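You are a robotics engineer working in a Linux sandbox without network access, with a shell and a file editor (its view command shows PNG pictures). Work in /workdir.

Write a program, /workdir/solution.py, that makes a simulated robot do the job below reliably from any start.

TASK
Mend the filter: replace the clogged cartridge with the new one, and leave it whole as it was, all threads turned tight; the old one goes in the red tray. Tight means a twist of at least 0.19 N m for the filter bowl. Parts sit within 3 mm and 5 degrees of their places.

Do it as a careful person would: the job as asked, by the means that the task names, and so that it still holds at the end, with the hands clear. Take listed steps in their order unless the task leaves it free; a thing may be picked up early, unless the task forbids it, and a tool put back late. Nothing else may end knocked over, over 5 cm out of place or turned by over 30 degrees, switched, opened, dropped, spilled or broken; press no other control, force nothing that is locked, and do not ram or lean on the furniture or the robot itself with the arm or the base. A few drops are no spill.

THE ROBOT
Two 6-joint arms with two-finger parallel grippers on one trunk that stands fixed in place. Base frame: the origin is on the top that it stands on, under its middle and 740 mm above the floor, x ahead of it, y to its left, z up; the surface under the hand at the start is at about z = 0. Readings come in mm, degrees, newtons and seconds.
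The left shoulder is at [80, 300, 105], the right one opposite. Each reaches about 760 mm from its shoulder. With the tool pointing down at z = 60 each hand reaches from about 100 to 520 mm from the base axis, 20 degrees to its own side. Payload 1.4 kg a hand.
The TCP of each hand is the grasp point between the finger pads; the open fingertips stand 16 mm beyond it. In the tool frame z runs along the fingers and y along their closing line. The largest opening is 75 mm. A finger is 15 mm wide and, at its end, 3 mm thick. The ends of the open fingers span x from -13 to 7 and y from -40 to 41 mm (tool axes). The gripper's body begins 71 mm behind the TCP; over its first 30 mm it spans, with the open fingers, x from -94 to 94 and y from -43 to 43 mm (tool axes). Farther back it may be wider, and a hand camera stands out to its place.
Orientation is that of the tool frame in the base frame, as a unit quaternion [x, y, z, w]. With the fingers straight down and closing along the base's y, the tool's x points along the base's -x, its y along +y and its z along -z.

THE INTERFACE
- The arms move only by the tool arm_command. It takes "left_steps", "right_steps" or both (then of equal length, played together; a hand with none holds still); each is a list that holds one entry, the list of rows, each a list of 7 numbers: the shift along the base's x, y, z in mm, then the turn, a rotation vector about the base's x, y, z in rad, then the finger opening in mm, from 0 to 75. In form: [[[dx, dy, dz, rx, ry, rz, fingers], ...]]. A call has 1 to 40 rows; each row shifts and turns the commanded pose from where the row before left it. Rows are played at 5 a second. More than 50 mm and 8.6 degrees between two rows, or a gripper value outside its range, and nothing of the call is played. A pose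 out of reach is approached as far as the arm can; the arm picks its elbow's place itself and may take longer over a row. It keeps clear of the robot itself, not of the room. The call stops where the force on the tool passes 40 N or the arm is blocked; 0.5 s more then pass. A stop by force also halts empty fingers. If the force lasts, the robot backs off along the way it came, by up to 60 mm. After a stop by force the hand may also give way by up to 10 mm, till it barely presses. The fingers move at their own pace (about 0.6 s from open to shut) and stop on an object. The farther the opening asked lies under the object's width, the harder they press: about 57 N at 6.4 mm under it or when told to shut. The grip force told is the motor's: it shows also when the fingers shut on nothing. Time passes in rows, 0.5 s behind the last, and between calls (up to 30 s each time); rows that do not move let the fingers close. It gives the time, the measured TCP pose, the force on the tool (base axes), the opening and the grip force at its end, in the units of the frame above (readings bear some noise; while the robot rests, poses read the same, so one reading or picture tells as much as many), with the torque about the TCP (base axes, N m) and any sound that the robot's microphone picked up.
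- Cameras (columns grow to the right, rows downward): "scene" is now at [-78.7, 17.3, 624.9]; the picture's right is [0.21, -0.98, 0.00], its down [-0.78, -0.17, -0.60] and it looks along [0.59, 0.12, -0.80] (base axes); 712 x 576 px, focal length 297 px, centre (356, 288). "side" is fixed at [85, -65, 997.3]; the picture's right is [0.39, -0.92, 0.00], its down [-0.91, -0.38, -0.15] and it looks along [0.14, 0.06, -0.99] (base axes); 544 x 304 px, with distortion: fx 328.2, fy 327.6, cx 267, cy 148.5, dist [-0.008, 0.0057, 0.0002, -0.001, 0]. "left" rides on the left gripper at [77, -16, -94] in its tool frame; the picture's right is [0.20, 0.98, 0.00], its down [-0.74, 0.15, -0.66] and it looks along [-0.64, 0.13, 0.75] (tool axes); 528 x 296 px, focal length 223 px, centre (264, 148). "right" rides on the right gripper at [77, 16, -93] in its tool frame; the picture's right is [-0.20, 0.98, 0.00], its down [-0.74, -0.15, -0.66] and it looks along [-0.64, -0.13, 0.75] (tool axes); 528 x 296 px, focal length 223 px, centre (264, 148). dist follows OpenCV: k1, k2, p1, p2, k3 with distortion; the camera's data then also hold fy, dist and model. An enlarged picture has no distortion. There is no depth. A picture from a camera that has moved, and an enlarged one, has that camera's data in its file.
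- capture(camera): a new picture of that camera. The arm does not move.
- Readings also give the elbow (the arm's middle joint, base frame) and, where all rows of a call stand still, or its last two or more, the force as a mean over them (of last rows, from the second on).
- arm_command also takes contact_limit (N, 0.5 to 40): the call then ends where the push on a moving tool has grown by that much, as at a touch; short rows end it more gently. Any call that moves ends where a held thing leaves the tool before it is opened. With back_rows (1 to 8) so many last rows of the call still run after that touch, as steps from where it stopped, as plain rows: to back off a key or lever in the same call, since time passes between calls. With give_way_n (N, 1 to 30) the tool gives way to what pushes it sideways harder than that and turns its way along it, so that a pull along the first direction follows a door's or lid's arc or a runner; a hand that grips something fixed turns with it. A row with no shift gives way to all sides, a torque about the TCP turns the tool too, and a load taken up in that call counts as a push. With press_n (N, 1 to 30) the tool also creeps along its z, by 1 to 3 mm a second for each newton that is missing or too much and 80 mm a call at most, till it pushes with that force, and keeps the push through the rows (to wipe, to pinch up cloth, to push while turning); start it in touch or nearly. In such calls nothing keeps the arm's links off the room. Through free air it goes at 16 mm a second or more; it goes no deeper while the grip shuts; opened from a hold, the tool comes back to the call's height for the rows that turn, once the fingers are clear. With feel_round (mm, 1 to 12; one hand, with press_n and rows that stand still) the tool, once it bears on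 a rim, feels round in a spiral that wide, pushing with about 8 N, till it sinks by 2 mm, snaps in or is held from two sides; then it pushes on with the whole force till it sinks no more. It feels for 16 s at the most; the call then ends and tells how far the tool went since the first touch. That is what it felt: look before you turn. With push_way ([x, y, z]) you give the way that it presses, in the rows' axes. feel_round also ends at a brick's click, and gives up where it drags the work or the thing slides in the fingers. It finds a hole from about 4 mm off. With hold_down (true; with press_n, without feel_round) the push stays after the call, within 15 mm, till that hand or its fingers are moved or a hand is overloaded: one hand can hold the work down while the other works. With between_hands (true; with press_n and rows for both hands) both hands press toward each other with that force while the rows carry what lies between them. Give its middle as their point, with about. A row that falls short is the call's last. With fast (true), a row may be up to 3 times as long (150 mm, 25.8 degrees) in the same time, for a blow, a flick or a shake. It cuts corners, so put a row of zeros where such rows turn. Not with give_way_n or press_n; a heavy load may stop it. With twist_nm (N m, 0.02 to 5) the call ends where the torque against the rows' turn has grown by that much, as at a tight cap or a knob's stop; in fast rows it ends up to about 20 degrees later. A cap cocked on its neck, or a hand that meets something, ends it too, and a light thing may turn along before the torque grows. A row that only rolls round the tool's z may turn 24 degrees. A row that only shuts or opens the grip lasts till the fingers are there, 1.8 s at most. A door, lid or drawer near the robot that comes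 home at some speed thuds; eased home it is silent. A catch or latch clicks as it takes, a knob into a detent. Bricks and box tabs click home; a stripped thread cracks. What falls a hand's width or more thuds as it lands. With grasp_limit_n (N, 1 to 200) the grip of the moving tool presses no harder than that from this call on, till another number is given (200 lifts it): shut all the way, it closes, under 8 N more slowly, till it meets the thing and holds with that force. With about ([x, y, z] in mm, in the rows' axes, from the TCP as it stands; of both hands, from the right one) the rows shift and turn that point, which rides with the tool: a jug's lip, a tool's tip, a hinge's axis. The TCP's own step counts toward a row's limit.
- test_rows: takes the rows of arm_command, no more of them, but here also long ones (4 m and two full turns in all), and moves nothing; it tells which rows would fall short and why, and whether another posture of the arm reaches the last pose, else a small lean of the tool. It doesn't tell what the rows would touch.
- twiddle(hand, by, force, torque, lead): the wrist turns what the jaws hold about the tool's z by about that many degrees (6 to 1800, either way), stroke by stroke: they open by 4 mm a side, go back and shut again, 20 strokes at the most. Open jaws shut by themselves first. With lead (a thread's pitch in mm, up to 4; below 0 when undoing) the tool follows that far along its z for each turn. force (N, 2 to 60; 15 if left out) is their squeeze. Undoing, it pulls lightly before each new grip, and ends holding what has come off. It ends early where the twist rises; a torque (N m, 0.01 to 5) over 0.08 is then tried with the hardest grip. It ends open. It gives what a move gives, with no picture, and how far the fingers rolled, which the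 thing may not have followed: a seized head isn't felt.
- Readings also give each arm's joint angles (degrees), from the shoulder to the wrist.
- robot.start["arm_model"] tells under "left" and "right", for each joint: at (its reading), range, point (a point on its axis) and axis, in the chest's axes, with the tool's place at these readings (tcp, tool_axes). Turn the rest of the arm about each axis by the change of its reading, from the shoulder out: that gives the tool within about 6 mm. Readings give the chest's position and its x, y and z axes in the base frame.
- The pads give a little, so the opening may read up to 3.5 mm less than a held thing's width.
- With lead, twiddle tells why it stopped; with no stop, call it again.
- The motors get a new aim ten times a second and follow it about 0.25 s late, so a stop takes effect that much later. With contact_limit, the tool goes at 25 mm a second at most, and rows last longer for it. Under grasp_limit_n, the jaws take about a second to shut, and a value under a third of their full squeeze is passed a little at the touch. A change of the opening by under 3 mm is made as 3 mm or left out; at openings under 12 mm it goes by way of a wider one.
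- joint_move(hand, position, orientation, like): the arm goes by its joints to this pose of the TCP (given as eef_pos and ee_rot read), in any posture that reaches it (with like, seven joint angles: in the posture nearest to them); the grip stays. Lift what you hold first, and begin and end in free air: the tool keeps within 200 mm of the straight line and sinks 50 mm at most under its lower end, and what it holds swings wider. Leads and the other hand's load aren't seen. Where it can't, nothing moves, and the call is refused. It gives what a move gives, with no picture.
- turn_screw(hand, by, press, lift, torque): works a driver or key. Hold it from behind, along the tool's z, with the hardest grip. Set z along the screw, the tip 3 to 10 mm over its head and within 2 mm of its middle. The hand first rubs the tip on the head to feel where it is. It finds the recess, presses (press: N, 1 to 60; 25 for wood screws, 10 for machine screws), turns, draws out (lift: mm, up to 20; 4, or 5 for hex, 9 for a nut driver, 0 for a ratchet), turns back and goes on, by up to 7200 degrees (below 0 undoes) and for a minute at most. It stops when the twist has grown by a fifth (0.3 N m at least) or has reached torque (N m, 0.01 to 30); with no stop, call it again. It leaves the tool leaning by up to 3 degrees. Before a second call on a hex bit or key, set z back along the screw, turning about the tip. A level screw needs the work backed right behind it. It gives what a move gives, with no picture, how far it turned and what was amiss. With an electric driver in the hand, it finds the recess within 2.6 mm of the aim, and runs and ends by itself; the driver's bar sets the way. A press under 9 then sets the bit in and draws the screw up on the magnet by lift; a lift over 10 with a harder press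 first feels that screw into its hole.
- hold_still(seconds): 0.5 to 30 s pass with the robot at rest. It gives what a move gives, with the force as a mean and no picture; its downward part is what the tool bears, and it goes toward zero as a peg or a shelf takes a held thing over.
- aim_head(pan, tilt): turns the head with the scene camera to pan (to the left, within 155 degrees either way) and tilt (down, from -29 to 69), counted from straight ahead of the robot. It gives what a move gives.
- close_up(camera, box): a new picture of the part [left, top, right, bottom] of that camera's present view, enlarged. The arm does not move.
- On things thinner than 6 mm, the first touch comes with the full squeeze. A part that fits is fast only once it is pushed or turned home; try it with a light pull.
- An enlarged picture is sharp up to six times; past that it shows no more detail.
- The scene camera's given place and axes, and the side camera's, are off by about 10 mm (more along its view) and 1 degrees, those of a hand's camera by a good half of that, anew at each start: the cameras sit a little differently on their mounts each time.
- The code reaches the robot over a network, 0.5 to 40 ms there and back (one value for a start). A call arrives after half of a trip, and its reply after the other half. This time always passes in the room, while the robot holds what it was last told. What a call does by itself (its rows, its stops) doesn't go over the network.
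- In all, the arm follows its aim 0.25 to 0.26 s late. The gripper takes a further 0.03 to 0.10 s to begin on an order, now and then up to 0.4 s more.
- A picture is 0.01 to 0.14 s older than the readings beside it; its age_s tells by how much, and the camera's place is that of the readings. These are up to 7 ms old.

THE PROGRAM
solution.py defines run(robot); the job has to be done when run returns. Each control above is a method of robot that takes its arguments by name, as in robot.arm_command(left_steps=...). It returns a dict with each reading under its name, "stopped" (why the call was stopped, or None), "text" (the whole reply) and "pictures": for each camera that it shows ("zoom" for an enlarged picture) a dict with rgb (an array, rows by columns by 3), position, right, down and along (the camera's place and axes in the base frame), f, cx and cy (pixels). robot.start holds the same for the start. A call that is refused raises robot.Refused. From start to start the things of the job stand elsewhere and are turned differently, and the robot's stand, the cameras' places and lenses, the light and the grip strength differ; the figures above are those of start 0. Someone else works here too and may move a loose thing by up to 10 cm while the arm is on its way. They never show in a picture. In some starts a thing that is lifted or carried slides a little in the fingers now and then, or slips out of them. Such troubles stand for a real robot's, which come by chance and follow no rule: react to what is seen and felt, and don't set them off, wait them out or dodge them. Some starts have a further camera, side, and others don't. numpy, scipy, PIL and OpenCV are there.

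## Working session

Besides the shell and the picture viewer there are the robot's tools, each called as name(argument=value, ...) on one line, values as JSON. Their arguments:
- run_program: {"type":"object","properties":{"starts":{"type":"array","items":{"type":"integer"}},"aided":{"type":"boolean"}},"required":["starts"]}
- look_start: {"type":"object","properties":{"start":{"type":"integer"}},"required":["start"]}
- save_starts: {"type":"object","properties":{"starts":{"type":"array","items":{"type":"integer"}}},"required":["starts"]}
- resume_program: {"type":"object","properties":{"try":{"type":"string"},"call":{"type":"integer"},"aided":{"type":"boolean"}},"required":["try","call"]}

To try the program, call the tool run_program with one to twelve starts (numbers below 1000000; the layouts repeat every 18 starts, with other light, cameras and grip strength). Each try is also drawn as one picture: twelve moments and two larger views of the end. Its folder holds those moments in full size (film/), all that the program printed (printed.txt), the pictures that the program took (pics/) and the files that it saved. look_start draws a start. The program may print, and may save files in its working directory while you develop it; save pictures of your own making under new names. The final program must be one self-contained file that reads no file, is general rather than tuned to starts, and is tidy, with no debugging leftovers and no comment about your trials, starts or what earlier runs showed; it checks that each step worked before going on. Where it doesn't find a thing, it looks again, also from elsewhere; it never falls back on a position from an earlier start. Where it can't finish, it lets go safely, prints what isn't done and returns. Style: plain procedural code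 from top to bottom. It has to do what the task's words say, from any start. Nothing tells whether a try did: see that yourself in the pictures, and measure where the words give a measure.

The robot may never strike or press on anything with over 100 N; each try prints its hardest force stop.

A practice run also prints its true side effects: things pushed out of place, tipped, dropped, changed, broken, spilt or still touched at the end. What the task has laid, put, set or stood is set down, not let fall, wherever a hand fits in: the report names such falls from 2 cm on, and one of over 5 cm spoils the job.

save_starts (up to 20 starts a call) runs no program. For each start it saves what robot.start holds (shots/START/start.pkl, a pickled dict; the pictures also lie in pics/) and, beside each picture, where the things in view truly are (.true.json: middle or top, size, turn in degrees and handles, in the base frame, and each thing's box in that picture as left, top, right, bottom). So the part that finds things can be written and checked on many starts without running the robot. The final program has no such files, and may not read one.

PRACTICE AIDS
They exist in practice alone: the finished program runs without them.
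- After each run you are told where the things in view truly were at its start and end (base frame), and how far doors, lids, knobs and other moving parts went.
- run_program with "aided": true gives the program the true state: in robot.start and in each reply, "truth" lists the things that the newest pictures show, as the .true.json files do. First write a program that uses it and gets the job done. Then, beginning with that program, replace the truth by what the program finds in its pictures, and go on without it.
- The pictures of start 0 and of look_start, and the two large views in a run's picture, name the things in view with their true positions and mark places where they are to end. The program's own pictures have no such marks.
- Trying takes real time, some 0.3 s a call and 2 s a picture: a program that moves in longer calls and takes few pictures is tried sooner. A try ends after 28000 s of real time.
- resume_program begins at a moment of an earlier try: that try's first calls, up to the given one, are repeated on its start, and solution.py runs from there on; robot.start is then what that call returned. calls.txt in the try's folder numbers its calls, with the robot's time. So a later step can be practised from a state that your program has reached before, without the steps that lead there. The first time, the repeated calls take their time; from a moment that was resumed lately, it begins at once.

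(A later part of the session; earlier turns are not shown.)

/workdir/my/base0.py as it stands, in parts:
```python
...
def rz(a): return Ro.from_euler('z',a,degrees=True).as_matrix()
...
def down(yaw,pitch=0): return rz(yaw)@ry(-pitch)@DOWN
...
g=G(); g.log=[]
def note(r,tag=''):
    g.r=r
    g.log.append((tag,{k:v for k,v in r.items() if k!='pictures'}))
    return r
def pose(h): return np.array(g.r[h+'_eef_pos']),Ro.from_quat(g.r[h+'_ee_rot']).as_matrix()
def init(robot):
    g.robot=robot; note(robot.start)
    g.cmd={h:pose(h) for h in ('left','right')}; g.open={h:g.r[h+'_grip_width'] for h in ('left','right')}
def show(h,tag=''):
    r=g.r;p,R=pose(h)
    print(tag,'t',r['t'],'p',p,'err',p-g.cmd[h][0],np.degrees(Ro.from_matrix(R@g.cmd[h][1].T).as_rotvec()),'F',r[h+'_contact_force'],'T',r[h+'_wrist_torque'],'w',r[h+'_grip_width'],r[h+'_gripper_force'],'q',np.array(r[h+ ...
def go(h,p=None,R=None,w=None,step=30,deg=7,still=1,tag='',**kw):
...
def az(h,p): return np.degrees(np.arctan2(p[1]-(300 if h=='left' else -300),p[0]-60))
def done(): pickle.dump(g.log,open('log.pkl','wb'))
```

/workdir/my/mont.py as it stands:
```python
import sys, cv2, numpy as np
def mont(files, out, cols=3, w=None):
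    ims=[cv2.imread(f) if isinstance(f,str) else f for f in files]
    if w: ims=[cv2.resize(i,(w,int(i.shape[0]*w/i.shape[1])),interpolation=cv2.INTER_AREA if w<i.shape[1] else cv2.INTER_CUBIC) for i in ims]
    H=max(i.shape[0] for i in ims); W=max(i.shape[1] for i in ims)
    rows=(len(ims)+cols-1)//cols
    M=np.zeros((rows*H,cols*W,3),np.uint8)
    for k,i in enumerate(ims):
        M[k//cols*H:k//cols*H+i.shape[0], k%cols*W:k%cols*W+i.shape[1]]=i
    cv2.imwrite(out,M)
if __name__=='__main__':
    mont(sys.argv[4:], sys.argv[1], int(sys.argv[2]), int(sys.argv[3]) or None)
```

```bash
cd /workdir; d=$(ls -d runs/* | tail -1); echo $d; cat $d/printed.txt; ls $d $d/pics | tr '\n' ' '
```

```text
runs/004_start0
up t 1.6 p [ 329.9 -280.1  190. ] err [-0.1 -0.1  0. ] [ 0.2  0.1 -0.1] F [-0.1, -0.3, 1.0] T [0.0, 0.02, -0.03] w 75.0 0.0 q [ 4.2 -7.4 96.5 71.  91.1  4.1] 
t: 1.6
left_eef_pos: [397.6, 296.5, 107.5]
left_ee_rot: [0.0, 1.0, -0.002, -0.011]
left_contact_force: [0.5, -1.3, -0.5]
left_wrist_torque: [0.01, 0.02, 0.0]
left_grip_width: 75.0
left_gripper_force: 0.1
left_joint angles: [0.4, 25.8, 0.0, 77.0, 78.5, 89.8, 0.4]
left_elbow: [195.0, 299.1, 342.9]
right_eef_pos: [329.9, -280.1, 190.0]
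right_ee_rot: [0.001, 0.985, 0.002, 0.173]
right_contact_force: [-0.1, -0.3, 1.0]
right_wrist_torque: [0.0, 0.02, -0.03]
right_grip_width: 75.0
right_gripper_force: 0.0
right_joint angles: [4.2, -7.4, 0.0, 96.5, 71.0, 91.1, 4.1]
right_elbow: [46.0, -300.9, 367.1]
right joints allow a turn about the tool's z of: [120.0, -130.0]
chest position: [0.1, -0.1, 105.0]
chest axes: [[1.0, 0.0, 0.0], [0.0, 1.0, 0.0], [0.0, 0.0, 1.0]]
head pan, tilt: [12.0, 53.1] [] 1.7951221466064453
zero t 2.7 p [ 330.  -280.   189.9] err [ 0.   0.  -0.1] [ 0.2  0.1 -0.1] F [1.5, 0.6, 1.4] T [0.01, -0.02, 0.01] w 75.0 0.0 q [ 4.2 -7.4 96.5 71.  91.1  4.1] 
zero t 3.8 p [ 329.9 -280.   189.9] err [-0.1  0.  -0.1] [ 0.2  0.1 -0.1] F [0.8, -0.3, 0.5] T [0.01, -0.05, 0.0] w 75.0 0.1 q [ 4.2 -7.4 96.5 71.  91.1  4.1] 
over t 6.5 p [248.7  -3.2 189. ] err [-1.3 -3.2 -1. ] [-0.1  0.1 -0.5] F [-1.8, -1.4, -2.4] T [0.05, 0.01, -0.02] w 75.0 0.1 q [57.6  5.4 85.2 64.5 90.3  0.5] 
zero t 7.6 p [248.8  -3.2 189.1] err [-1.2 -3.2 -0.9] [-0.   0.  -0.6] F [-0.5, -0.6, -0.6] T [0.0, 0.0, 0.01] w 75.0 0.0 q [57.6  5.4 85.2 64.5 90.3  0.5] 
taken dict_keys(['stopped', 'text', 'taken', 'truth', 'pictures'])
[1, 0, 0] t 8.5 p [250.7  -2.2 189.1] err [-1.3 -2.2 -0.9] [-0.   0.  -0.6] F [-0.7, -0.5, 0.3] T [0.0, 0.01, -0.04] w 75.0 0.1 q [57.4  5.8 84.8 64.5 90.2  0.3] 
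[1, 0, 0] t 9.4 p [252.6  -2.  189.3] err [-1.4 -2.  -0.7] [-0.1 -0.  -0.4] F [0.1, -1.0, -0.7] T [0.0, -0.03, -0.01] w 75.0 0.0 q [57.2  6.  84.4 64.6 90.1 -0.1] 
[1, 0, 0] t 10.4 p [255.1  -2.1 188.9] err [-0.9 -2.1 -1.1] [-0.2 -0.1 -0.4] F [0.1, -0.6, -0.6] T [0.03, 0.01, -0.01] w 75.0 0.3 q [56.8  6.3 84.2 64.6 90.  -0.4] 
[1, 0, 0] t 11.3 p [257.6  -1.2 189.9] err [-0.4 -1.2 -0.1] [ 0.  -0.2 -0.4] F [-0.4, -0.9, -0.3] T [0.01, -0.05, -0.01] w 75.0 0.1 q [56.6  6.7 83.5 64.7 89.9 -0.6] 
[-1, 0, 0] t 12.2 p [257.   -0.6 190.1] err [ 1.  -0.6  0.1] [-0.  -0.2 -0.4] F [-1.3, -0.6, -0.7] T [0.0, 0.02, -0.04] w 75.0 0.1 q [56.7  6.7 83.5 64.7 89.9 -0.6] 
[-1, 0, 0] t 13.1 p [255.8  -0.1 189.9] err [ 1.8 -0.1 -0.1] [ 0.  -0.3 -0.3] F [1.4, 0.3, 1.0] T [0.02, 0.01, 0.0] w 75.0 0.0 q [56.9  6.7 83.5 64.7 89.9 -0.5] 
[-1, 0, 0] t 14.0 p [253.6   0.2 189. ] err [ 1.6  0.2 -1. ] [-0.1  0.  -0.2] F [0.1, -0.2, 1.2] T [-0.02, 0.0, -0.01] w 75.0 0.0 q [57.2  6.6 83.8 64.7 89.9 -0.3] 
[-1, 0, 0] t 14.9 p [251.3  -0.  188.4] err [ 1.3 -0.  -1.6] [-0.2  0.1 -0.1] F [-0.5, -0.1, -0.5] T [0.01, 0.03, 0.02] w 75.0 0.1 q [57.5  6.4 84.2 64.6 90.  -0.1] 
[0, 0, 1] t 15.8 p [250.9  -0.7 188.7] err [ 0.9 -0.7 -3.3] [-0.3  0.2 -0. ] F [0.2, 0.1, -0.6] T [-0.01, -0.02, -0.02] w 75.0 0.1 q [57.5  6.4 84.  65.  89.9 -0.1] 
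[0, 0, 1] t 16.8 p [250.1  -0.1 191.5] err [ 0.1 -0.1 -2.5] [-0.2  0.1 -0.1] F [-1.2, -1.8, -1.4] T [0.02, -0.01, 0.02] w 75.0 0.1 q [57.6  6.4 83.4 65.4 90.   0.1] 
[0, 0, 1] t 17.7 p [250.6  -0.5 194.5] err [ 0.6 -0.5 -1.5] [ 0.   0.1 -0.1] F [-0.3, -1.2, -0.4] T [0.0, -0.03, 0.06] w 75.0 0.0 q [57.5  6.4 82.8 65.9 89.9  0. ] 
[0, 0, -1] t 18.6 p [250.4  -0.3 194.3] err [ 0.4 -0.3  0.3] [ 0.   0.1 -0.1] F [0.4, 0.3, 0.7] T [0.0, 0.03, -0.02] w 75.0 0.1 q [57.6  6.4 82.8 65.8 90.   0. ] 
[0, 0, -1] t 19.5 p [250.3  -0.5 192.7] err [ 0.3 -0.5  0.7] [-0.1  0.2 -0.1] F [0.5, -0.1, -0.2] T [-0.04, 0.01, -0.01] w 75.0 0.1 q [57.5  6.4 83.2 65.5 89.9  0. ] 
[0, 0, -1] t 20.4 p [250.5  -0.7 189.1] err [ 0.5 -0.7 -0.9] [-0.3  0.3 -0.1] F [0.5, 0.5, -0.1] T [-0.03, 0.02, 0.0] w 75.0 0.1 q [57.5  6.3 84.  65.  90.   0. ] 
[0, 1, 0] t 21.3 p [249.3   0.  189. ] err [-0.7 -2.  -1. ] [-0.3  0.3 -0.1] F [1.1, -0.2, -1.3] T [0.01, 0.03, 0.01] w 75.0 0.0 q [57.7  6.3 84.  65.  90.   0.2] 
[0, 1, 0] t 22.2 p [248.7   1.4 189.3] err [-1.3 -2.6 -0.7] [-0.1  0.2  0. ] F [0.1, -1.6, -0.7] T [0.0, 0.0, 0.0] w 75.0 0.1 q [57.9  6.4 84.  64.8 90.   0.3] 
[0, 1, 0] t 23.2 p [248.7   3.5 188.9] err [-1.3 -2.5 -1.1] [-0.1  0.2  0. ] F [0.1, -0.4, -0.1] T [-0.02, 0.03, 0.05] w 75.0 0.0 q [58.1  6.8 83.6 64.8 90.1  0.5] 
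[0, -1, 0] t 24.1 p [249.2   3.3 189.4] err [-0.8 -0.7 -0.6] [-0.1  0.3 -0.1] F [-1.1, -0.9, 0.0] T [-0.01, 0.03, 0.0] w 75.0 0.0 q [58.   6.8 83.6 64.8 90.   0.4] 
[0, -1, 0] t 25.0 p [250.    2.5 189.2] err [ 0.   0.5 -0.8] [ 0.   0.2 -0.2] F [-0.6, 1.0, -0.1] T [0.02, -0.01, 0.04] w 75.0 0.0 q [57.8  6.7 83.6 64.8 90.   0.4] 
[0, -1, 0] t 25.9 p [249.9   0.9 188.6] err [-0.1  0.9 -1.4] [-0.1  0.2 -0.2] F [-0.3, 0.5, -1.1] T [0.02, -0.01, -0.05] w 75.0 0.1 q [57.7  6.5 84.  64.8 89.9  0.3] 
back t 27.4 p [218.2 -50.7 169.9] err [ 0.3 -0.  -0.1] [ 0.3 -0.5  0.1] F [0.1, 0.0, -0.5] T [0.03, -0.02, 0.02] w 75.0 0.0 q [57.8 15.5 76.6 87.5 90.3  0.1] 
p45 t 29.5 p [217.4 -51.2 170.5] err [-0.5 -0.5  0.5] [-0.2  0.2 -0.4] F [1.1, -1.1, -0.9] T [0.02, -0.01, 0.0] w 75.0 0.0 q [ 57.8 -25.7 122.8  38.   90.2   0.4] 
34.25150203704834
runs/004_start0: calls.txt film film.png log.pkl pics printed.txt solution.py  runs/004_start0/pics: 000_left.json 000_left.png 000_right.json 000_right.png 000_scene.json 000_scene.png 000_side.json 000_side.png 007_right.json 007_right.png 008_zoom.json 008_zoom.png 033_right.json 033_right.png 036_right.json 036_right.png 037_scene.json 037_scene.png 
```

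```bash
cd /workdir; d=runs/004_start0/pics; python3 my/mont.py my/m.png 2 900 $d/007_right.png $d/008_zoom.png $d/033_right.png $d/036_right.png; cat $d/007_right.json $d/008_zoom.json
```

```text
{"position": [176.6, -86.1, 241.0], "right": [-0.7209, 0.6879, 0.0843], "down": [0.3417, 0.2469, 0.9067], "along": [0.603, 0.6825, -0.4131], "f": 223.0, "cx": 264.0, "cy": 148.0, "age_s": 0.05}{"position": [176.6, -86.1, 241.0], "right": [-0.7209, 0.6879, 0.0843], "down": [0.3417, 0.2469, 0.9067], "along": [0.603, 0.6825, -0.4131], "f": 446.0, "cx": 264.0, "cy": 296.0, "age_s": 0.05}
```

View /workdir/my/m.png

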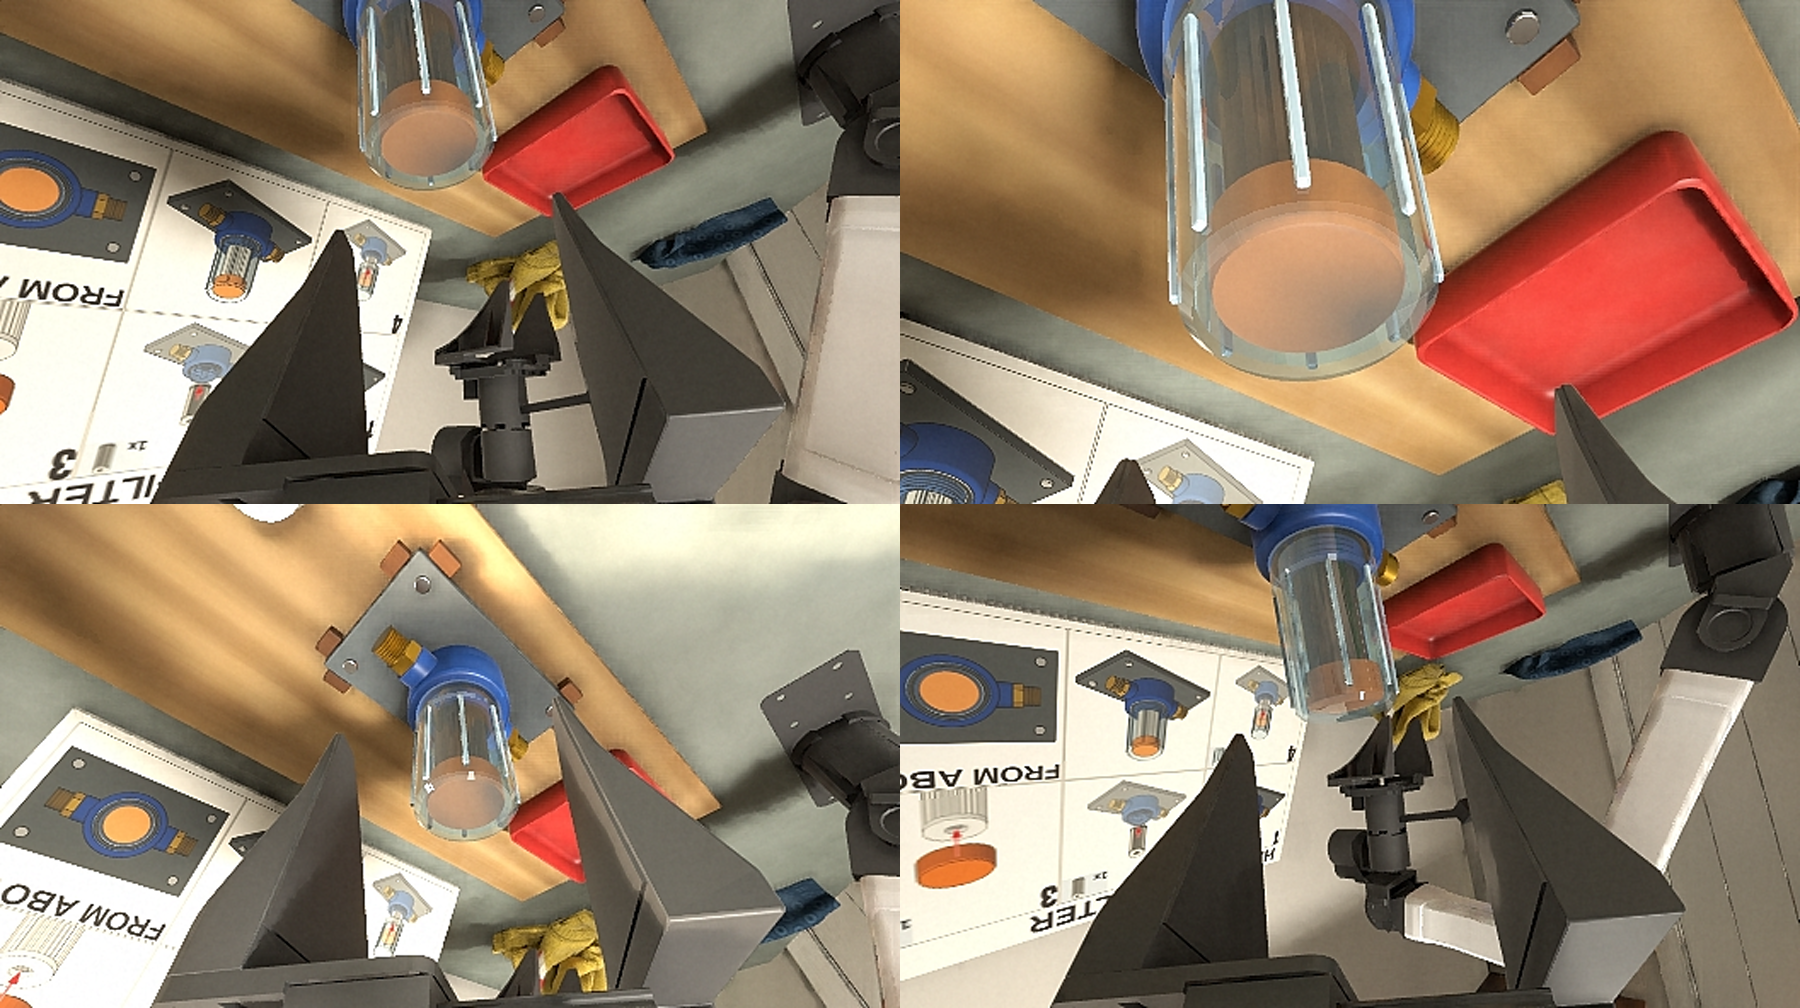

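```bash
cd /workdir; cat > my/cam.py <<'E'
import json, cv2, numpy as np
from scipy.spatial.transform import Rotation as Ro
from scipy.optimize import least_squares
np.set_printoptions(precision=2,suppress=True,linewidth=200)
def load(f):
    d=json.load(open(f.replace('.png','.json')))
    d={k:(np.array(v) if isinstance(v,list) else v) for k,v in d.items()}
    d['rgb']=cv2.imread(f)[:,:,::-1].copy(); return d
def camR(p): return Ro.from_matrix(np.array([p['right'],p['down'],p['along']]).T).as_matrix()
def prj(p,R,t,X):
    c=(np.asarray(X,float)-t)@R
    return np.stack([p['cx']+p['f']*c[...,0]/c[...,2],p['cy']+p['f']*c[...,1]/c[...,2]],-1)
def back(p,R,t,uv,z):
    d=R@np.array([(uv[0]-p['cx'])/p['f'],(uv[1]-p['cy'])/p['f'],1]); return t+d*(z-t[2])/d[2]
def pnp(p,X,uv,w=.01):
    R0=camR(p);t0=p['position']
    f=lambda x:np.r_[(prj(p,Ro.from_rotvec(x[:3]).as_matrix()@R0,t0+x[3:],X)-uv).ravel(),w*x[3:]]
    s=least_squares(f,np.zeros(6)); print('pnp',np.degrees(s.x[:3]),s.x[3:],np.abs(s.fun).max())
    return Ro.from_rotvec(s.x[:3]).as_matrix()@R0,t0+s.x[3:]
E
python3 - <<'E'
import sys; sys.path.insert(0,'my')
from cam import *
p=load('runs/002_start0/pics/002_zoom.png'); C=np.array([250,0,0])
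R,t=pnp(p,np.array([[50,80,22],[50,-80,22],[-50,-80,22],[-50,80,22]])+C,np.array([(154,184),(544,262),(521,494),(100,403)]),.3)
for uv in [(181,212),(508,278),(491,451),(142,375)]: print('screw',back(p,R,t,uv,24)-C)
for uv in [(173,166),(215,174),(211,193),(170,184),(124,192),(148,197),(141,231),(117,226),(459,486),(507,496),(503,520),(454,510),(533,439),(557,444),(554,485),(530,480)]: print('block',back(p,R,t,uv,24)-C)
for uv in [(309,170),(423,180),(370,126),(362,222)]: print('cap',back(p,R,t,uv,134)-C)
p=load('runs/004_start0/pics/033_right.png')
cv2.imwrite('my/m.png',cv2.resize(p['rgb'][:210,160:380,::-1],None,fx=5,fy=5,interpolation=cv2.INTER_CUBIC))
E
```

```text
pnp [-0.79 -1.15  0.7 ] [ 3.06 -0.87 -0.9 ] 1.459873823943667
screw [38.26 66.62 24.  ]
screw [ 38.28 -66.73  24.  ]
screw [-36.72 -66.91  24.  ]
screw [-36.24  66.48  24.  ]
block [59.34 74.38 24.  ]
block [59.51 56.58 24.  ]
block [50.03 56.42 24.  ]
block [50.41 73.77 24.  ]
block [42.24 91.42 24.  ]
block [42.17 81.28 24.  ]
block [25.75 80.6  24.  ]
block [25.8  90.59 24.  ]
block [-53.09 -56.67  24.  ]
block [-52.92 -74.27  24.  ]
block [-62.38 -73.65  24.  ]
block [-62.66 -55.84  24.  ]
block [-28.35 -81.86  24.  ]
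block [-28.3 -90.8  24. ]
block [-44.74 -90.84  24.  ]
block [-44.81 -82.03  24.  ]
cap [ -2.14  18.36 134.  ]
cap [  2.82 -20.   134.  ]
cap [ 20.67   0.56 134.  ]
cap [-18.37  -2.08 134.  ]
```

View /workdir/my/m.png

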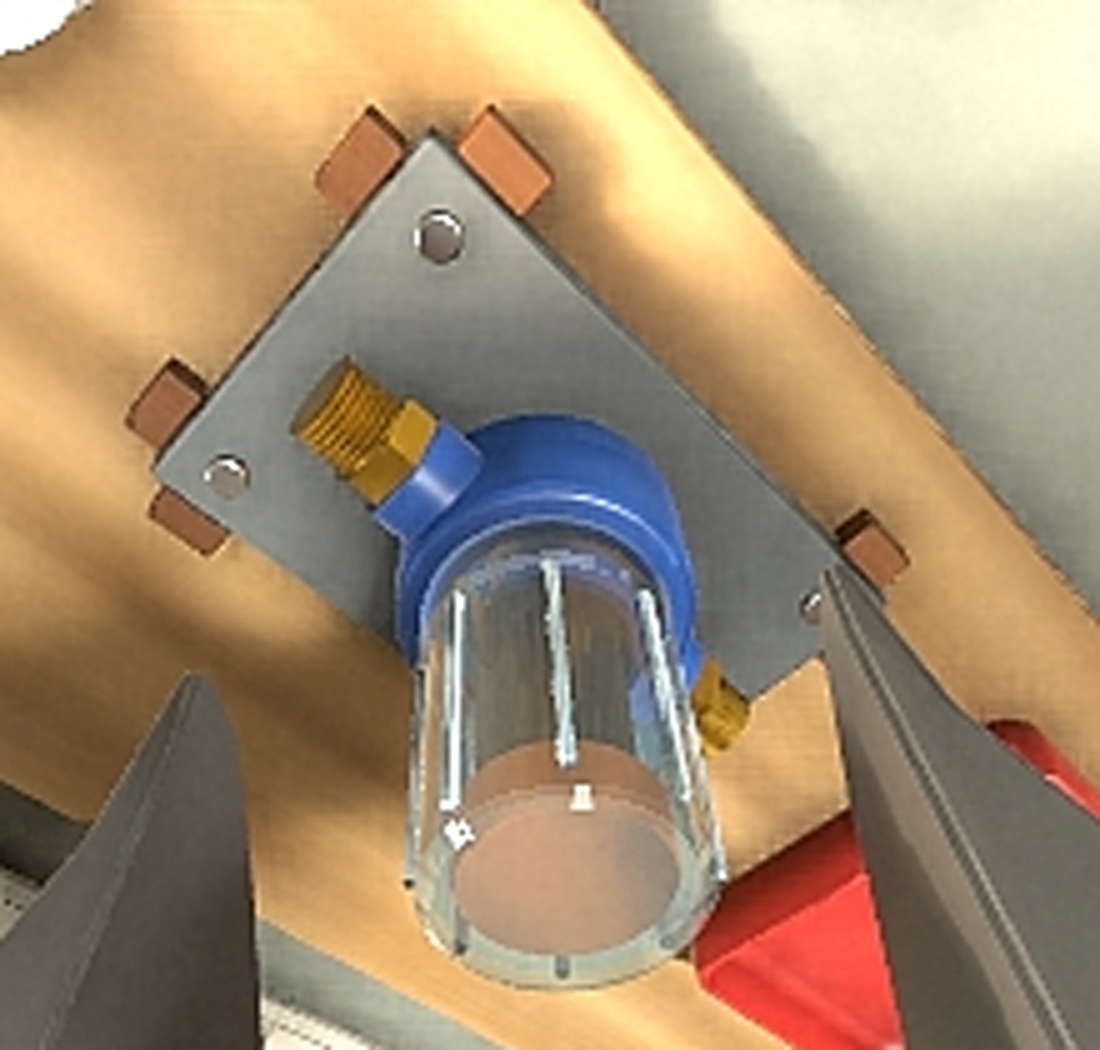

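```bash
cd /workdir; python3 - <<'E'
import sys; sys.path.insert(0,'my')
from cam import *
p=load('runs/004_start0/pics/033_right.png'); C=np.array([250,0,0])
uv=np.array([(430,132),(153,468),(440,238),(227,476),(568,872)])/5+[160,0]
X=np.array([[-50,-80,22],[50,-80,22],[-37.5,-67,24],[37.5,-67,24],[0,0,134]])+C
uv=np.r_[uv,[(719*528/900,(809-504)*528/900),(np.array([(820,608)])[0]/5+[160,0])]]
X=np.r_[X,np.array([[-85,300,12],[-37.5,67,24]])+C]
R,t=pnp(p,X,uv)
# finger tips
for name,u in (('tipL',np.array((195,673))/5+[160,0]),('tipR',np.array((828,565))/5+[160,0])):
    print(name,u)
P=np.array([77,16,-93.]); Rc=np.array([[-.2,.98,0],[-.74,-.15,-.66],[-.64,-.13,.75]]).T
for X in ([0,-37.5,16],[0,37.5,16],[7,-37.5,16],[7,37.5,16]): print(X,prj(p,Rc,P,X))
E
python3 - <<'E'
import cv2,numpy as np,sys
sys.path.insert(0,'/workdir/my'); from mont import mont
ims=[cv2.resize(cv2.imread(f'/workdir/shots/{s}/pics/000_{h}.png')[80:296,70:480],None,fx=1.45,fy=1.45,interpolation=cv2.INTER_CUBIC) for h in ('left','right') for s in (1,2,5,7,10,15)]
mont(ims,'/workdir/my/m.png',3)
E
```

```text
pnp [ 0.55  2.25 -1.2 ] [-6.37 -1.84  4.27] 0.786610192192029
tipL [199.  134.6]
tipR [325.6 113. ]
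[0, -37.5, 16] [204.16 136.79]
[0, 37.5, 16] [327.42 116.38]
[7, -37.5, 16] [199.81 127.76]
[7, 37.5, 16] [327.19 105.9 ]
```

View /workdir/my/m.png

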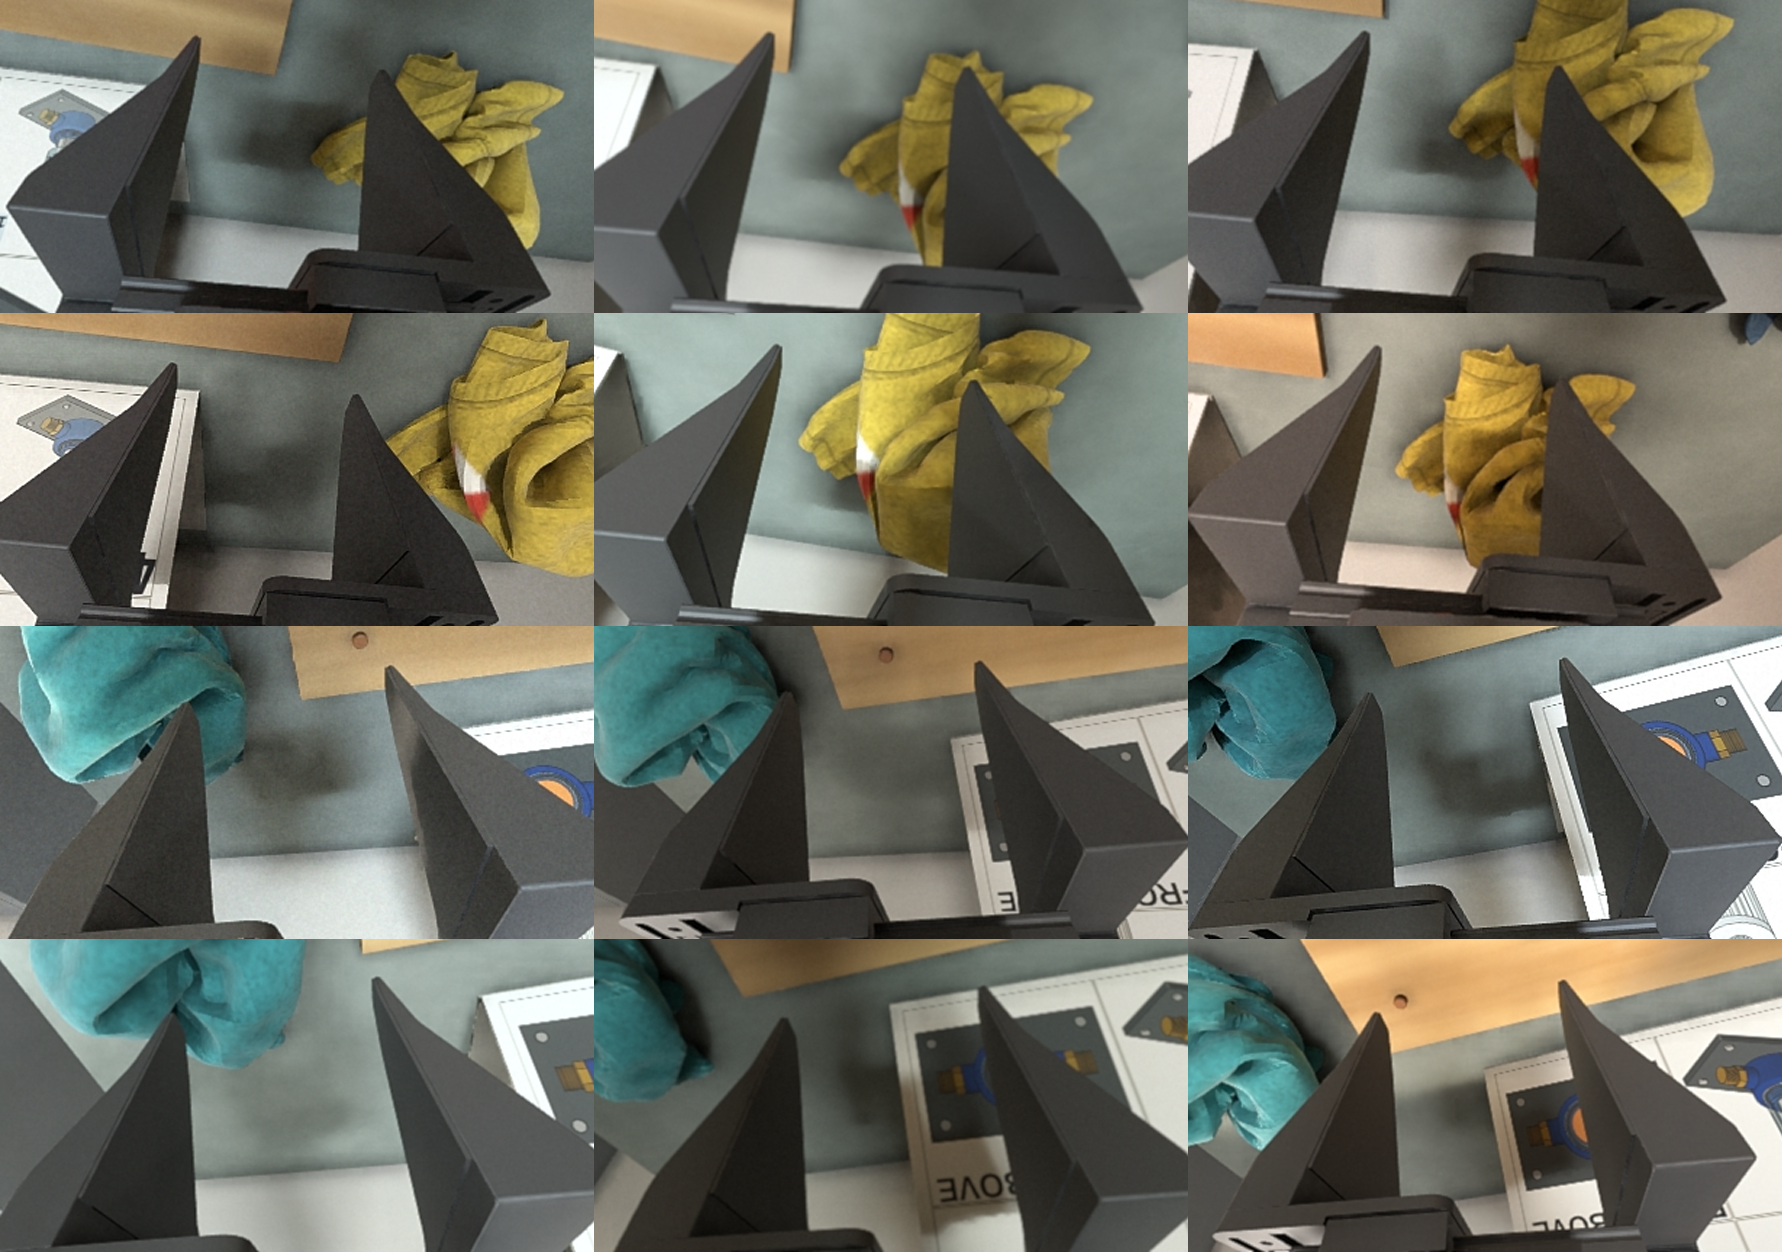

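```bash
cd /workdir; python3 - <<'E'
import sys; sys.path.insert(0,'my')
from cam import *
import pickle
p=load('runs/004_start0/pics/033_right.png')
R=Ro.from_rotvec(np.radians([0.55,2.25,-1.2])).as_matrix()@camR(p); t=p['position']+[-6.37,-1.84,4.27]
d=[R@np.array([(u-264)/223,(v-148)/223,1]) for u,v in ((199,134.6),(325.6,113))]
L=dict(pickle.load(open('runs/004_start0/log.pkl','rb')))['back']
Rt=Ro.from_rotvec(np.radians([0.55,2.25,-1.2])).as_matrix()@Ro.from_quat(L['right_ee_rot']).as_matrix()
s=np.linalg.lstsq(np.c_[-d[0],d[1]],Rt[:,1]*77,rcond=None)[0]
mid=t+(d[0]*s[0]+d[1]*s[1])/2
print(mid-Rt[:,2]*16-L['right_eef_pos'])
E
sed -i 's/^    print(tag,/    say(tag,/; s/^def note/def say(*a): print(*a,file=g.out,flush=True)\ndef note/; s/^    g.robot=robot; note/    g.out=open("out.txt","w"); g.robot=robot; note/' my/base0.py
cat >> my/base0.py <<'E'
def tr(*names):
    t=g.r.get('truth') or []
    say('   truth',[(x['name'][:9],x['centre'],x['yaw'],x['tilt']) for x in t if x['name'] in ('filter bowl','centring cap','clogged cartridge','new cartridge','filter head') and (not names or x['name'].split()[0] in names or x['name'].split()[1] in names)])
def snap(h=None):
    if h: g.robot.capture(camera=h)
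    r=g.robot.close_up(camera='scene',box=[325,250,465,380]); g.r['truth']=r.get('truth'); tr()
def tw(h,**kw):
    r=note(g.robot.twiddle(hand=h,**kw),'tw'); say('TW',kw,[l for l in r['text'].split('\n') if not l.startswith(('left','right_','chest','head'))],{k:v for k,v in r.items() if not k.startswith(('left','right_','chest','head','text','truth','pic'))}); show(h); g.cmd[h]=pose(h); g.open[h]=r[h+'_grip_width']
E
cat my/base0.py > solution.py; cat >> solution.py <<'E'
def run(robot):
    init(robot); h='right'; C=np.array([250.,0,0]); a=az(h,C)
    E=Ro.from_rotvec(-np.radians([0.55,2.25,-1.2])).as_matrix(); off=np.array([8.,0,0])
    go(h,[330,-280,190],down(0,20),tag='up')
    go(h,C+rz(a)@[-60,0,180],down(a,10),tag='back')
    go(h,C+off+[0,0,168],down(a,8),tag='over'); snap(h)
    go(h,C+off+[0,0,150],E@down(a,3),tag='over2'); snap(h)
    go(h,C+off+[0,0,108],E@down(a,0),step=10,tag='down',contact_limit=10); snap(h)
    go(h,w=0,still=5,grasp_limit_n=25,tag='grip'); snap(h)
    go(h,still=3,tag='still')
    tw(h,by=-180,force=25,lead=-3); snap(h)
    tw(h,by=-360,force=25,lead=-3); snap(h)
    done()
E
```

```text
[-8.03 -5.36  2.64]
```

```bash
cd /workdir; sed -i 's/off=np.array(\[8.,0,0\])/off=np.array([8.,5.4,-2.6])/' solution.py; cat > my/last.sh <<'E'
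#!/bin/bash
ls -dt /workdir/runs/* | head -${1:-1} | tail -1
E
chmod +x my/last.sh
```

```text
(no output)
```

run_program(starts=[0], aided=true)

```text
start 0: the program ran to its end; ended at 154 s after 21 calls; force stops 0; side effects: none; picture: runs/005_start0/film.png
truly, at the start (base frame, mm): new cartridge middle [211.0, -148.0, 47.0], turned 58.0 degrees; centring cap middle [250.0, 0.0, 126.0], turned -90.0 degrees; filter bowl middle [250.0, 0.0, 98.0], turned -90.0 degrees; clogged cartridge middle [250.0, 0.0, 91.0], turned -90.0 degrees; scrap tray top [260.0, 205.0, 16.0], turned -90.0 degrees; teal t-shirt middle [389.0, -408.0, 29.0], its own corners (two of the hem, then the upper outer ends) [[443.0, -392.0, 1.0], [431.0, -455.0, 1.0], [397.0, -508.0, 2.0], [344.0, -392.0, 1.0]], the middle of its top edge [394.0, -462.0, 27.0], 21% lying open; red tray middle [260.0, 205.0, 27.0], turned -90.0 degrees; yellow t-shirt middle [476.0, 456.0, 35.0], its own corners (two of the hem, then the upper outer ends) [[572.0, 470.0, 2.0], [485.0, 490.0, 2.0], [400.0, 523.0, 1.0], [515.0, 369.0, 1.0]], the middle of its top edge [390.0, 406.0, 9.0], 22% lying open; filter leaflet middle [567.0, 15.0, 133.0], turned -89.0 degrees; filter parts board middle [295.0, 0.0, 12.0], turned -90.0 degrees; filter head middle [250.0, 0.0, 42.0], turned -90.0 degrees
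truly, at the end (base frame, mm): new cartridge middle [211.0, -148.0, 47.0], turned 58.0 degrees; centring cap middle [250.0, 0.0, 126.0], turned -90.0 degrees; filter bowl middle [250.0, 0.0, 100.0], turned -140.0 degrees; clogged cartridge middle [250.0, 0.0, 91.0], turned -90.0 degrees; scrap tray top [260.0, 205.0, 16.0], turned -90.0 degrees; filter head middle [250.0, 0.0, 42.0], turned -90.0 degrees; filter parts board middle [295.0, 0.0, 12.0], turned -90.0 degrees; red tray middle [260.0, 205.0, 27.0], turned -90.0 degrees; yellow t-shirt middle [476.0, 456.0, 35.0], its own corners (two of the hem, then the upper outer ends) [[572.0, 470.0, 2.0], [485.0, 490.0, 2.0], [400.0, 523.0, 1.0], [515.0, 369.0, 1.0]], the middle of its top edge [390.0, 406.0, 9.0], 22% lying open; filter leaflet middle [567.0, 15.0, 133.0], turned -89.0 degrees; teal t-shirt middle [389.0, -408.0, 29.0], its own corners (two of the hem, then the upper outer ends) [[443.0, -392.0, 1.0], [431.0, -455.0, 1.0], [397.0, -508.0, 2.0], [344.0, -392.0, 1.0]], the middle of its top edge [394.0, -462.0, 27.0], 21% lying open
```

```bash
cd /workdir; d=$(my/last.sh); echo $d; cat $d/out.txt; ls $d/pics/*.png | xargs -n1 basename| tr '\n' ' '; python3 my/mont.py my/m.png 3 528 $d/pics/0[0-9][0-9]_right.png
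```

```text
/workdir/runs/005_start0
up t 1.6 p [ 329.9 -280.1  190. ] err [-0.1 -0.1  0. ] [ 0.2  0.1 -0.1] F [-0.1, -0.3, 1.0] T [0.0, 0.02, -0.03] w 75.0 0.0 q [ 4.2 -7.4 96.5 71.  91.1  4.1] 
back t 4.1 p [217.9 -53.2 181. ] err [ 0.  -2.5  1. ] [-0.1 -0.4 -0.3] F [-0.4, 0.0, -0.7] T [0.01, -0.03, -0.01] w 75.0 0.0 q [57.7  6.2 84.3 79.4 90.5  0.2] 
over t 5.4 p [257.9   5.7 166.2] err [-0.1  0.3  0.8] [ 0.1 -0.3 -0.1] F [-1.1, -2.6, -1.2] T [0.02, -0.02, -0.01] w 75.0 0.0 q [57.2 24.6 64.2 83.1 90.1 -0.4] 
   truth [('new cartr', [211.0, -148.0, 47.0], 58.0, 0), ('centring ', [250.0, 0.0, 126.0], -90.0, 0), ('filter bo', [250.0, 0.0, 98.0], -90.0, 0), ('clogged c', [250.0, 0.0, 91.0], -90.0, 0), ('filter he', [250.0, 0.0, 42.0], -90.0, 0)]
over2 t 6.3 p [258.9   5.4 149.1] err [0.9 0.  1.7] [ 0.1  0.  -0.2] F [-1.1, -2.5, -1.0] T [0.0, 0.0, -0.02] w 75.0 0.0 q [57.9 28.5 62.8 84.9 92.  -0.9] 
   truth [('new cartr', [211.0, -148.0, 47.0], 58.0, 0), ('centring ', [250.0, 0.0, 126.0], -90.0, 0), ('filter bo', [250.0, 0.0, 98.0], -90.0, 0), ('clogged c', [250.0, 0.0, 91.0], -90.0, 0), ('filter he', [250.0, 0.0, 42.0], -90.0, 0)]
down t 8.8 p [258.3   4.6 107.3] err [ 0.3 -0.8  1.9] [-0.  -0.  -0.1] F [2.1, 1.3, 0.9] T [-0.03, 0.0, 0.0] w 75.0 0.0 q [58.  30.2 70.2 78.9 92.2 -0.7] 
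   truth [('new cartr', [211.0, -148.0, 47.0], 58.0, 0), ('centring ', [250.0, 0.0, 126.0], -90.0, 0), ('filter bo', [250.0, 0.0, 98.0], -90.0, 0), ('clogged c', [250.0, 0.0, 91.0], -90.0, 0), ('filter he', [250.0, 0.0, 42.0], -90.0, 0)]
grip t 11.5 p [256.9   5.4 107.2] err [-1.1  0.   1.8] [ 0.1  0.2 -0.2] F [1.7, 1.8, 2.0] T [-0.11, 0.08, 0.02] w 54.2 21.9 q [58.1 30.1 70.3 78.8 92.  -0.5] 
   truth [('new cartr', [211.0, -148.0, 47.0], 58.0, 0), ('centring ', [250.0, 0.0, 126.0], -90.0, 0), ('filter bo', [250.0, 0.0, 98.0], -90.0, 0), ('clogged c', [250.0, 0.0, 91.0], -90.0, 0), ('filter he', [250.0, 0.0, 42.0], -90.0, 0)]
still t 12.9 p [257.    5.4 107.2] err [-1.   0.   1.8] [ 0.1  0.2 -0.2] F [0.6, 1.2, 1.9] T [-0.09, 0.02, 0.03] w 54.2 21.7 q [58.1 30.1 70.3 78.8 92.  -0.5] 
TW {'by': -180, 'force': 25, 'lead': -3} ['t: 84.2', 'fingers rolled: -153.0', 'strokes: 5'] {'stopped': None, 't': 84.2, 'fingers rolled': -153.0, 'strokes': 5}
 t 84.2 p [256.9   3.8 106.6] err [-1.1 -1.6  1.2] [ -4.6   1.1 122.5] F [-0.9, 0.0, -0.7] T [-0.02, -0.01, -0.04] w 75.0 0.2 q [  64.2   14.3   93.    72.2   92.  -117.3] 
   truth [('new cartr', [211.0, -148.0, 47.0], 58.0, 0), ('centring ', [250.0, 0.0, 126.0], -90.0, 0), ('filter bo', [250.0, 0.0, 99.0], 61.0, 0), ('clogged c', [250.0, 0.0, 91.0], -90.0, 0), ('filter he', [250.0, 0.0, 42.0], -90.0, 0)]
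TW {'by': -360, 'force': 25, 'lead': -3} ['t: 154.4', 'fingers rolled: -161.0', 'strokes: 3'] {'stopped': None, 't': 154.4, 'fingers rolled': -161.0, 'strokes': 3}
 t 154.4 p [255.1   3.8 107.1] err [-1.8  0.   0.5] [  1.9   1.4 -23.1] F [-0.4, -0.6, -1.0] T [0.02, 0.02, 0.0] w 75.0 0.0 q [ 64.4  17.3  88.7  72.9  90.3 -93.9] 
   truth [('new cartr', [211.0, -148.0, 47.0], 58.0, 0), ('centring ', [250.0, 0.0, 126.0], -90.0, 0), ('filter bo', [250.0, 0.0, 100.0], -140.0, 0), ('clogged c', [250.0, 0.0, 91.0], -90.0, 0), ('filter he', [250.0, 0.0, 42.0], -90.0, 0)]
000_left.png 000_right.png 000_scene.png 000_side.png 005_right.png 006_zoom.png 008_right.png 009_zoom.png 011_right.png 012_zoom.png 015_right.png 016_zoom.png 020_right.png 021_zoom.png 024_right.png 025_zoom.png 
```

View /workdir/my/m.png

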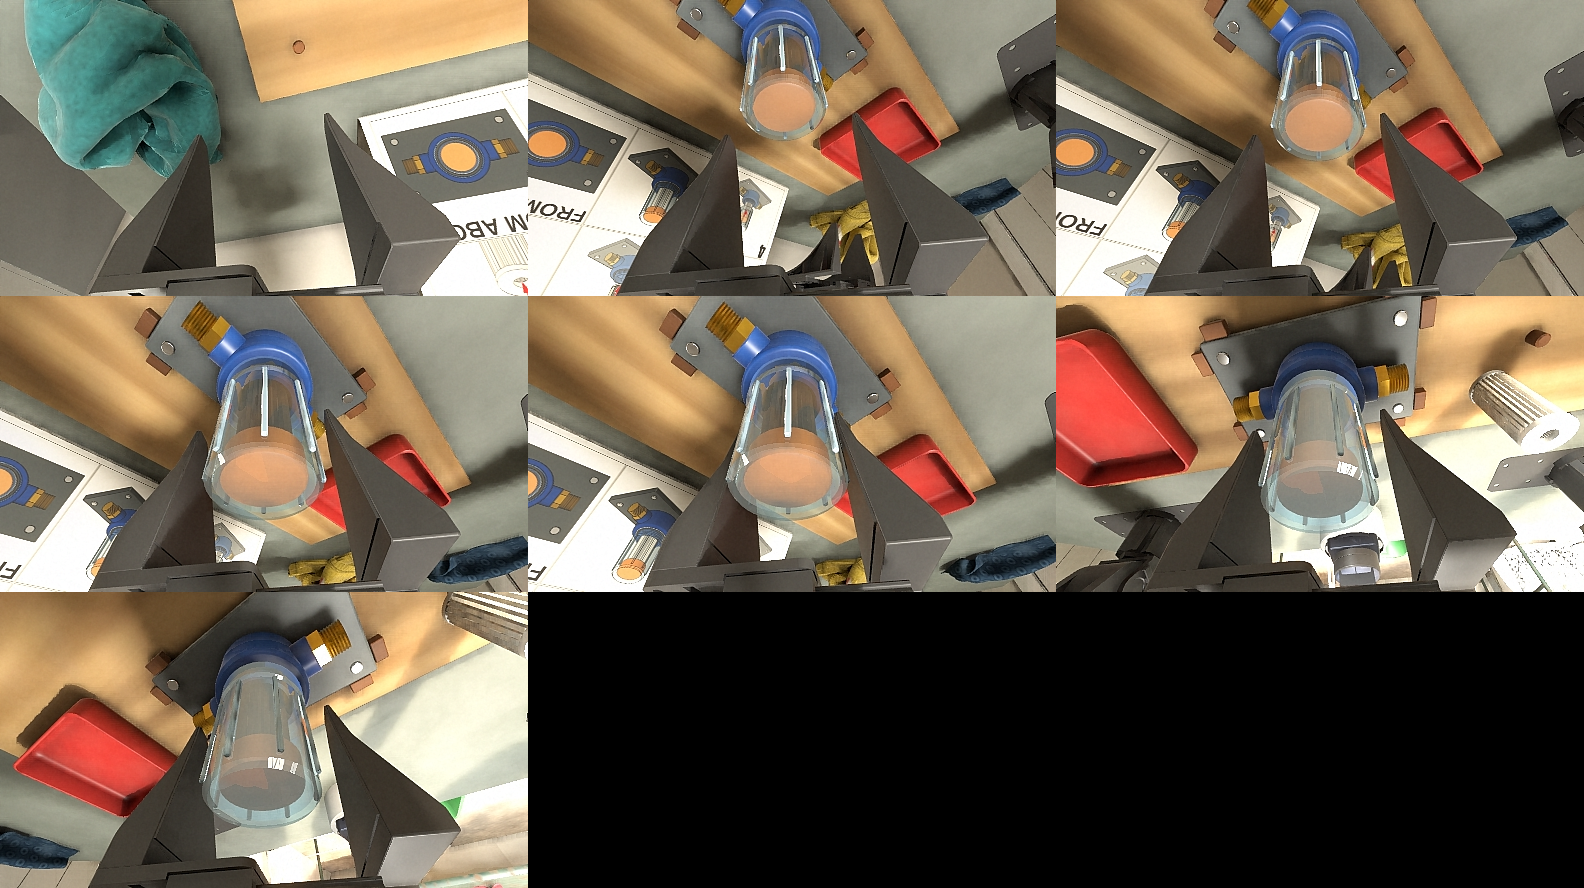

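```bash
cd /workdir; cat runs/005_start0/calls.txt | tr '\n' ';'; cat my/base0.py > solution.py; cat >> solution.py <<'E'
def run(robot):
    init(robot); h='right'; p,R=pose(h); g.open[h]=0
    E=Ro.from_rotvec(-np.radians([0.55,2.25,-1.2])).as_matrix()
    ax=E@[0,0,1]
    rot=lambda a:Ro.from_rotvec(ax*np.radians(a)).as_matrix()@R
    go(h,w=70,still=3,tag='open')
    for k in range(9):
        go(h,p,rot(-60),deg=20,w=70,tag='back')
        go(h,w=0,still=0,grasp_limit_n=25,tag='grip')
        if k==0:
            for j in range(1,7): go(h,p,rot(-60+3*j),deg=3,still=2,tag='turn')
        go(h,p+[0,0,.5],rot(0),deg=10,still=2,tag='turn')
        go(h,p+[0,0,1],rot(60),deg=10,still=2,tag='turn')
        go(h,p+[0,0,6],still=2,tag='pull')
        r=robot.capture(camera=h); g.r['truth']=r['truth']; tr('bowl','head')
        z=[t for t in r['truth'] if t['name']=='filter bowl'][0]['centre'][2]
        if g.r[h+'_contact_force'][2]>-2.5 and k>2 and pose(h)[0][2]-p[2]>3.5: break
        go(h,p+[0,0,1],still=1,tag='relax')
        go(h,w=70,still=0,tag='open')
    done()
E
```

```text
1 1.6 s arm_command;2 4.1 s arm_command;3 5.4 s arm_command;4 5.4 s capture;5 5.4 s close_up;6 6.3 s arm_command;7 6.3 s capture;8 6.3 s close_up;9 8.8 s arm_command;10 8.8 s capture;11 8.8 s close_up;12 11.5 s arm_command;13 11.5 s capture;14 11.5 s close_up;15 12.9 s arm_command;16 84.2 s twiddle;17 84.2 s capture;18 84.2 s close_up;19 154.4 s twiddle;20 154.4 s capture;21 154.4 s close_up;
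```

resume_program(try="005_start0", call=15, aided=true)

```text
start 0: the program ran to its end; ended at 118 s after 79 calls; force stops 0; side effects: none; picture: runs/006_start0/film.png
truly, at the start (base frame, mm): new cartridge middle [211.0, -148.0, 47.0], turned 58.0 degrees; centring cap middle [250.0, 0.0, 126.0], turned -90.0 degrees; filter bowl middle [250.0, 0.0, 98.0], turned -90.0 degrees; clogged cartridge middle [250.0, 0.0, 91.0], turned -90.0 degrees; scrap tray top [260.0, 205.0, 16.0], turned -90.0 degrees; teal t-shirt middle [389.0, -408.0, 29.0], its own corners (two of the hem, then the upper outer ends) [[443.0, -392.0, 1.0], [431.0, -455.0, 1.0], [397.0, -508.0, 2.0], [344.0, -392.0, 1.0]], the middle of its top edge [394.0, -462.0, 27.0], 21% lying open; red tray middle [260.0, 205.0, 27.0], turned -90.0 degrees; yellow t-shirt middle [476.0, 456.0, 35.0], its own corners (two of the hem, then the upper outer ends) [[572.0, 470.0, 2.0], [485.0, 490.0, 2.0], [400.0, 523.0, 1.0], [515.0, 369.0, 1.0]], the middle of its top edge [390.0, 406.0, 9.0], 22% lying open; filter leaflet middle [567.0, 15.0, 133.0], turned -89.0 degrees; filter parts board middle [295.0, 0.0, 12.0], turned -90.0 degrees; filter head middle [250.0, 0.0, 42.0], turned -90.0 degrees
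truly, at the end (base frame, mm): new cartridge middle [211.0, -148.0, 47.0], turned 58.0 degrees; centring cap middle [251.0, 0.0, 126.0], turned -90.0 degrees; filter bowl middle [251.0, 1.0, 107.0], turned -97.0 degrees; clogged cartridge middle [251.0, 0.0, 91.0], turned -90.0 degrees; scrap tray top [260.0, 205.0, 16.0], turned -90.0 degrees; filter head middle [251.0, 1.0, 42.0], turned -90.0 degrees; filter parts board middle [295.0, 0.0, 12.0], turned -90.0 degrees; red tray middle [260.0, 205.0, 27.0], turned -90.0 degrees; yellow t-shirt middle [476.0, 456.0, 35.0], its own corners (two of the hem, then the upper outer ends) [[572.0, 470.0, 2.0], [485.0, 490.0, 2.0], [400.0, 523.0, 1.0], [515.0, 369.0, 1.0]], the middle of its top edge [390.0, 406.0, 9.0], 22% lying open; filter leaflet middle [567.0, 15.0, 133.0], turned -89.0 degrees; teal t-shirt middle [389.0, -408.0, 29.0], its own corners (two of the hem, then the upper outer ends) [[443.0, -392.0, 1.0], [431.0, -455.0, 1.0], [397.0, -508.0, 2.0], [344.0, -392.0, 1.0]], the middle of its top edge [394.0, -462.0, 27.0], 21% lying open
```

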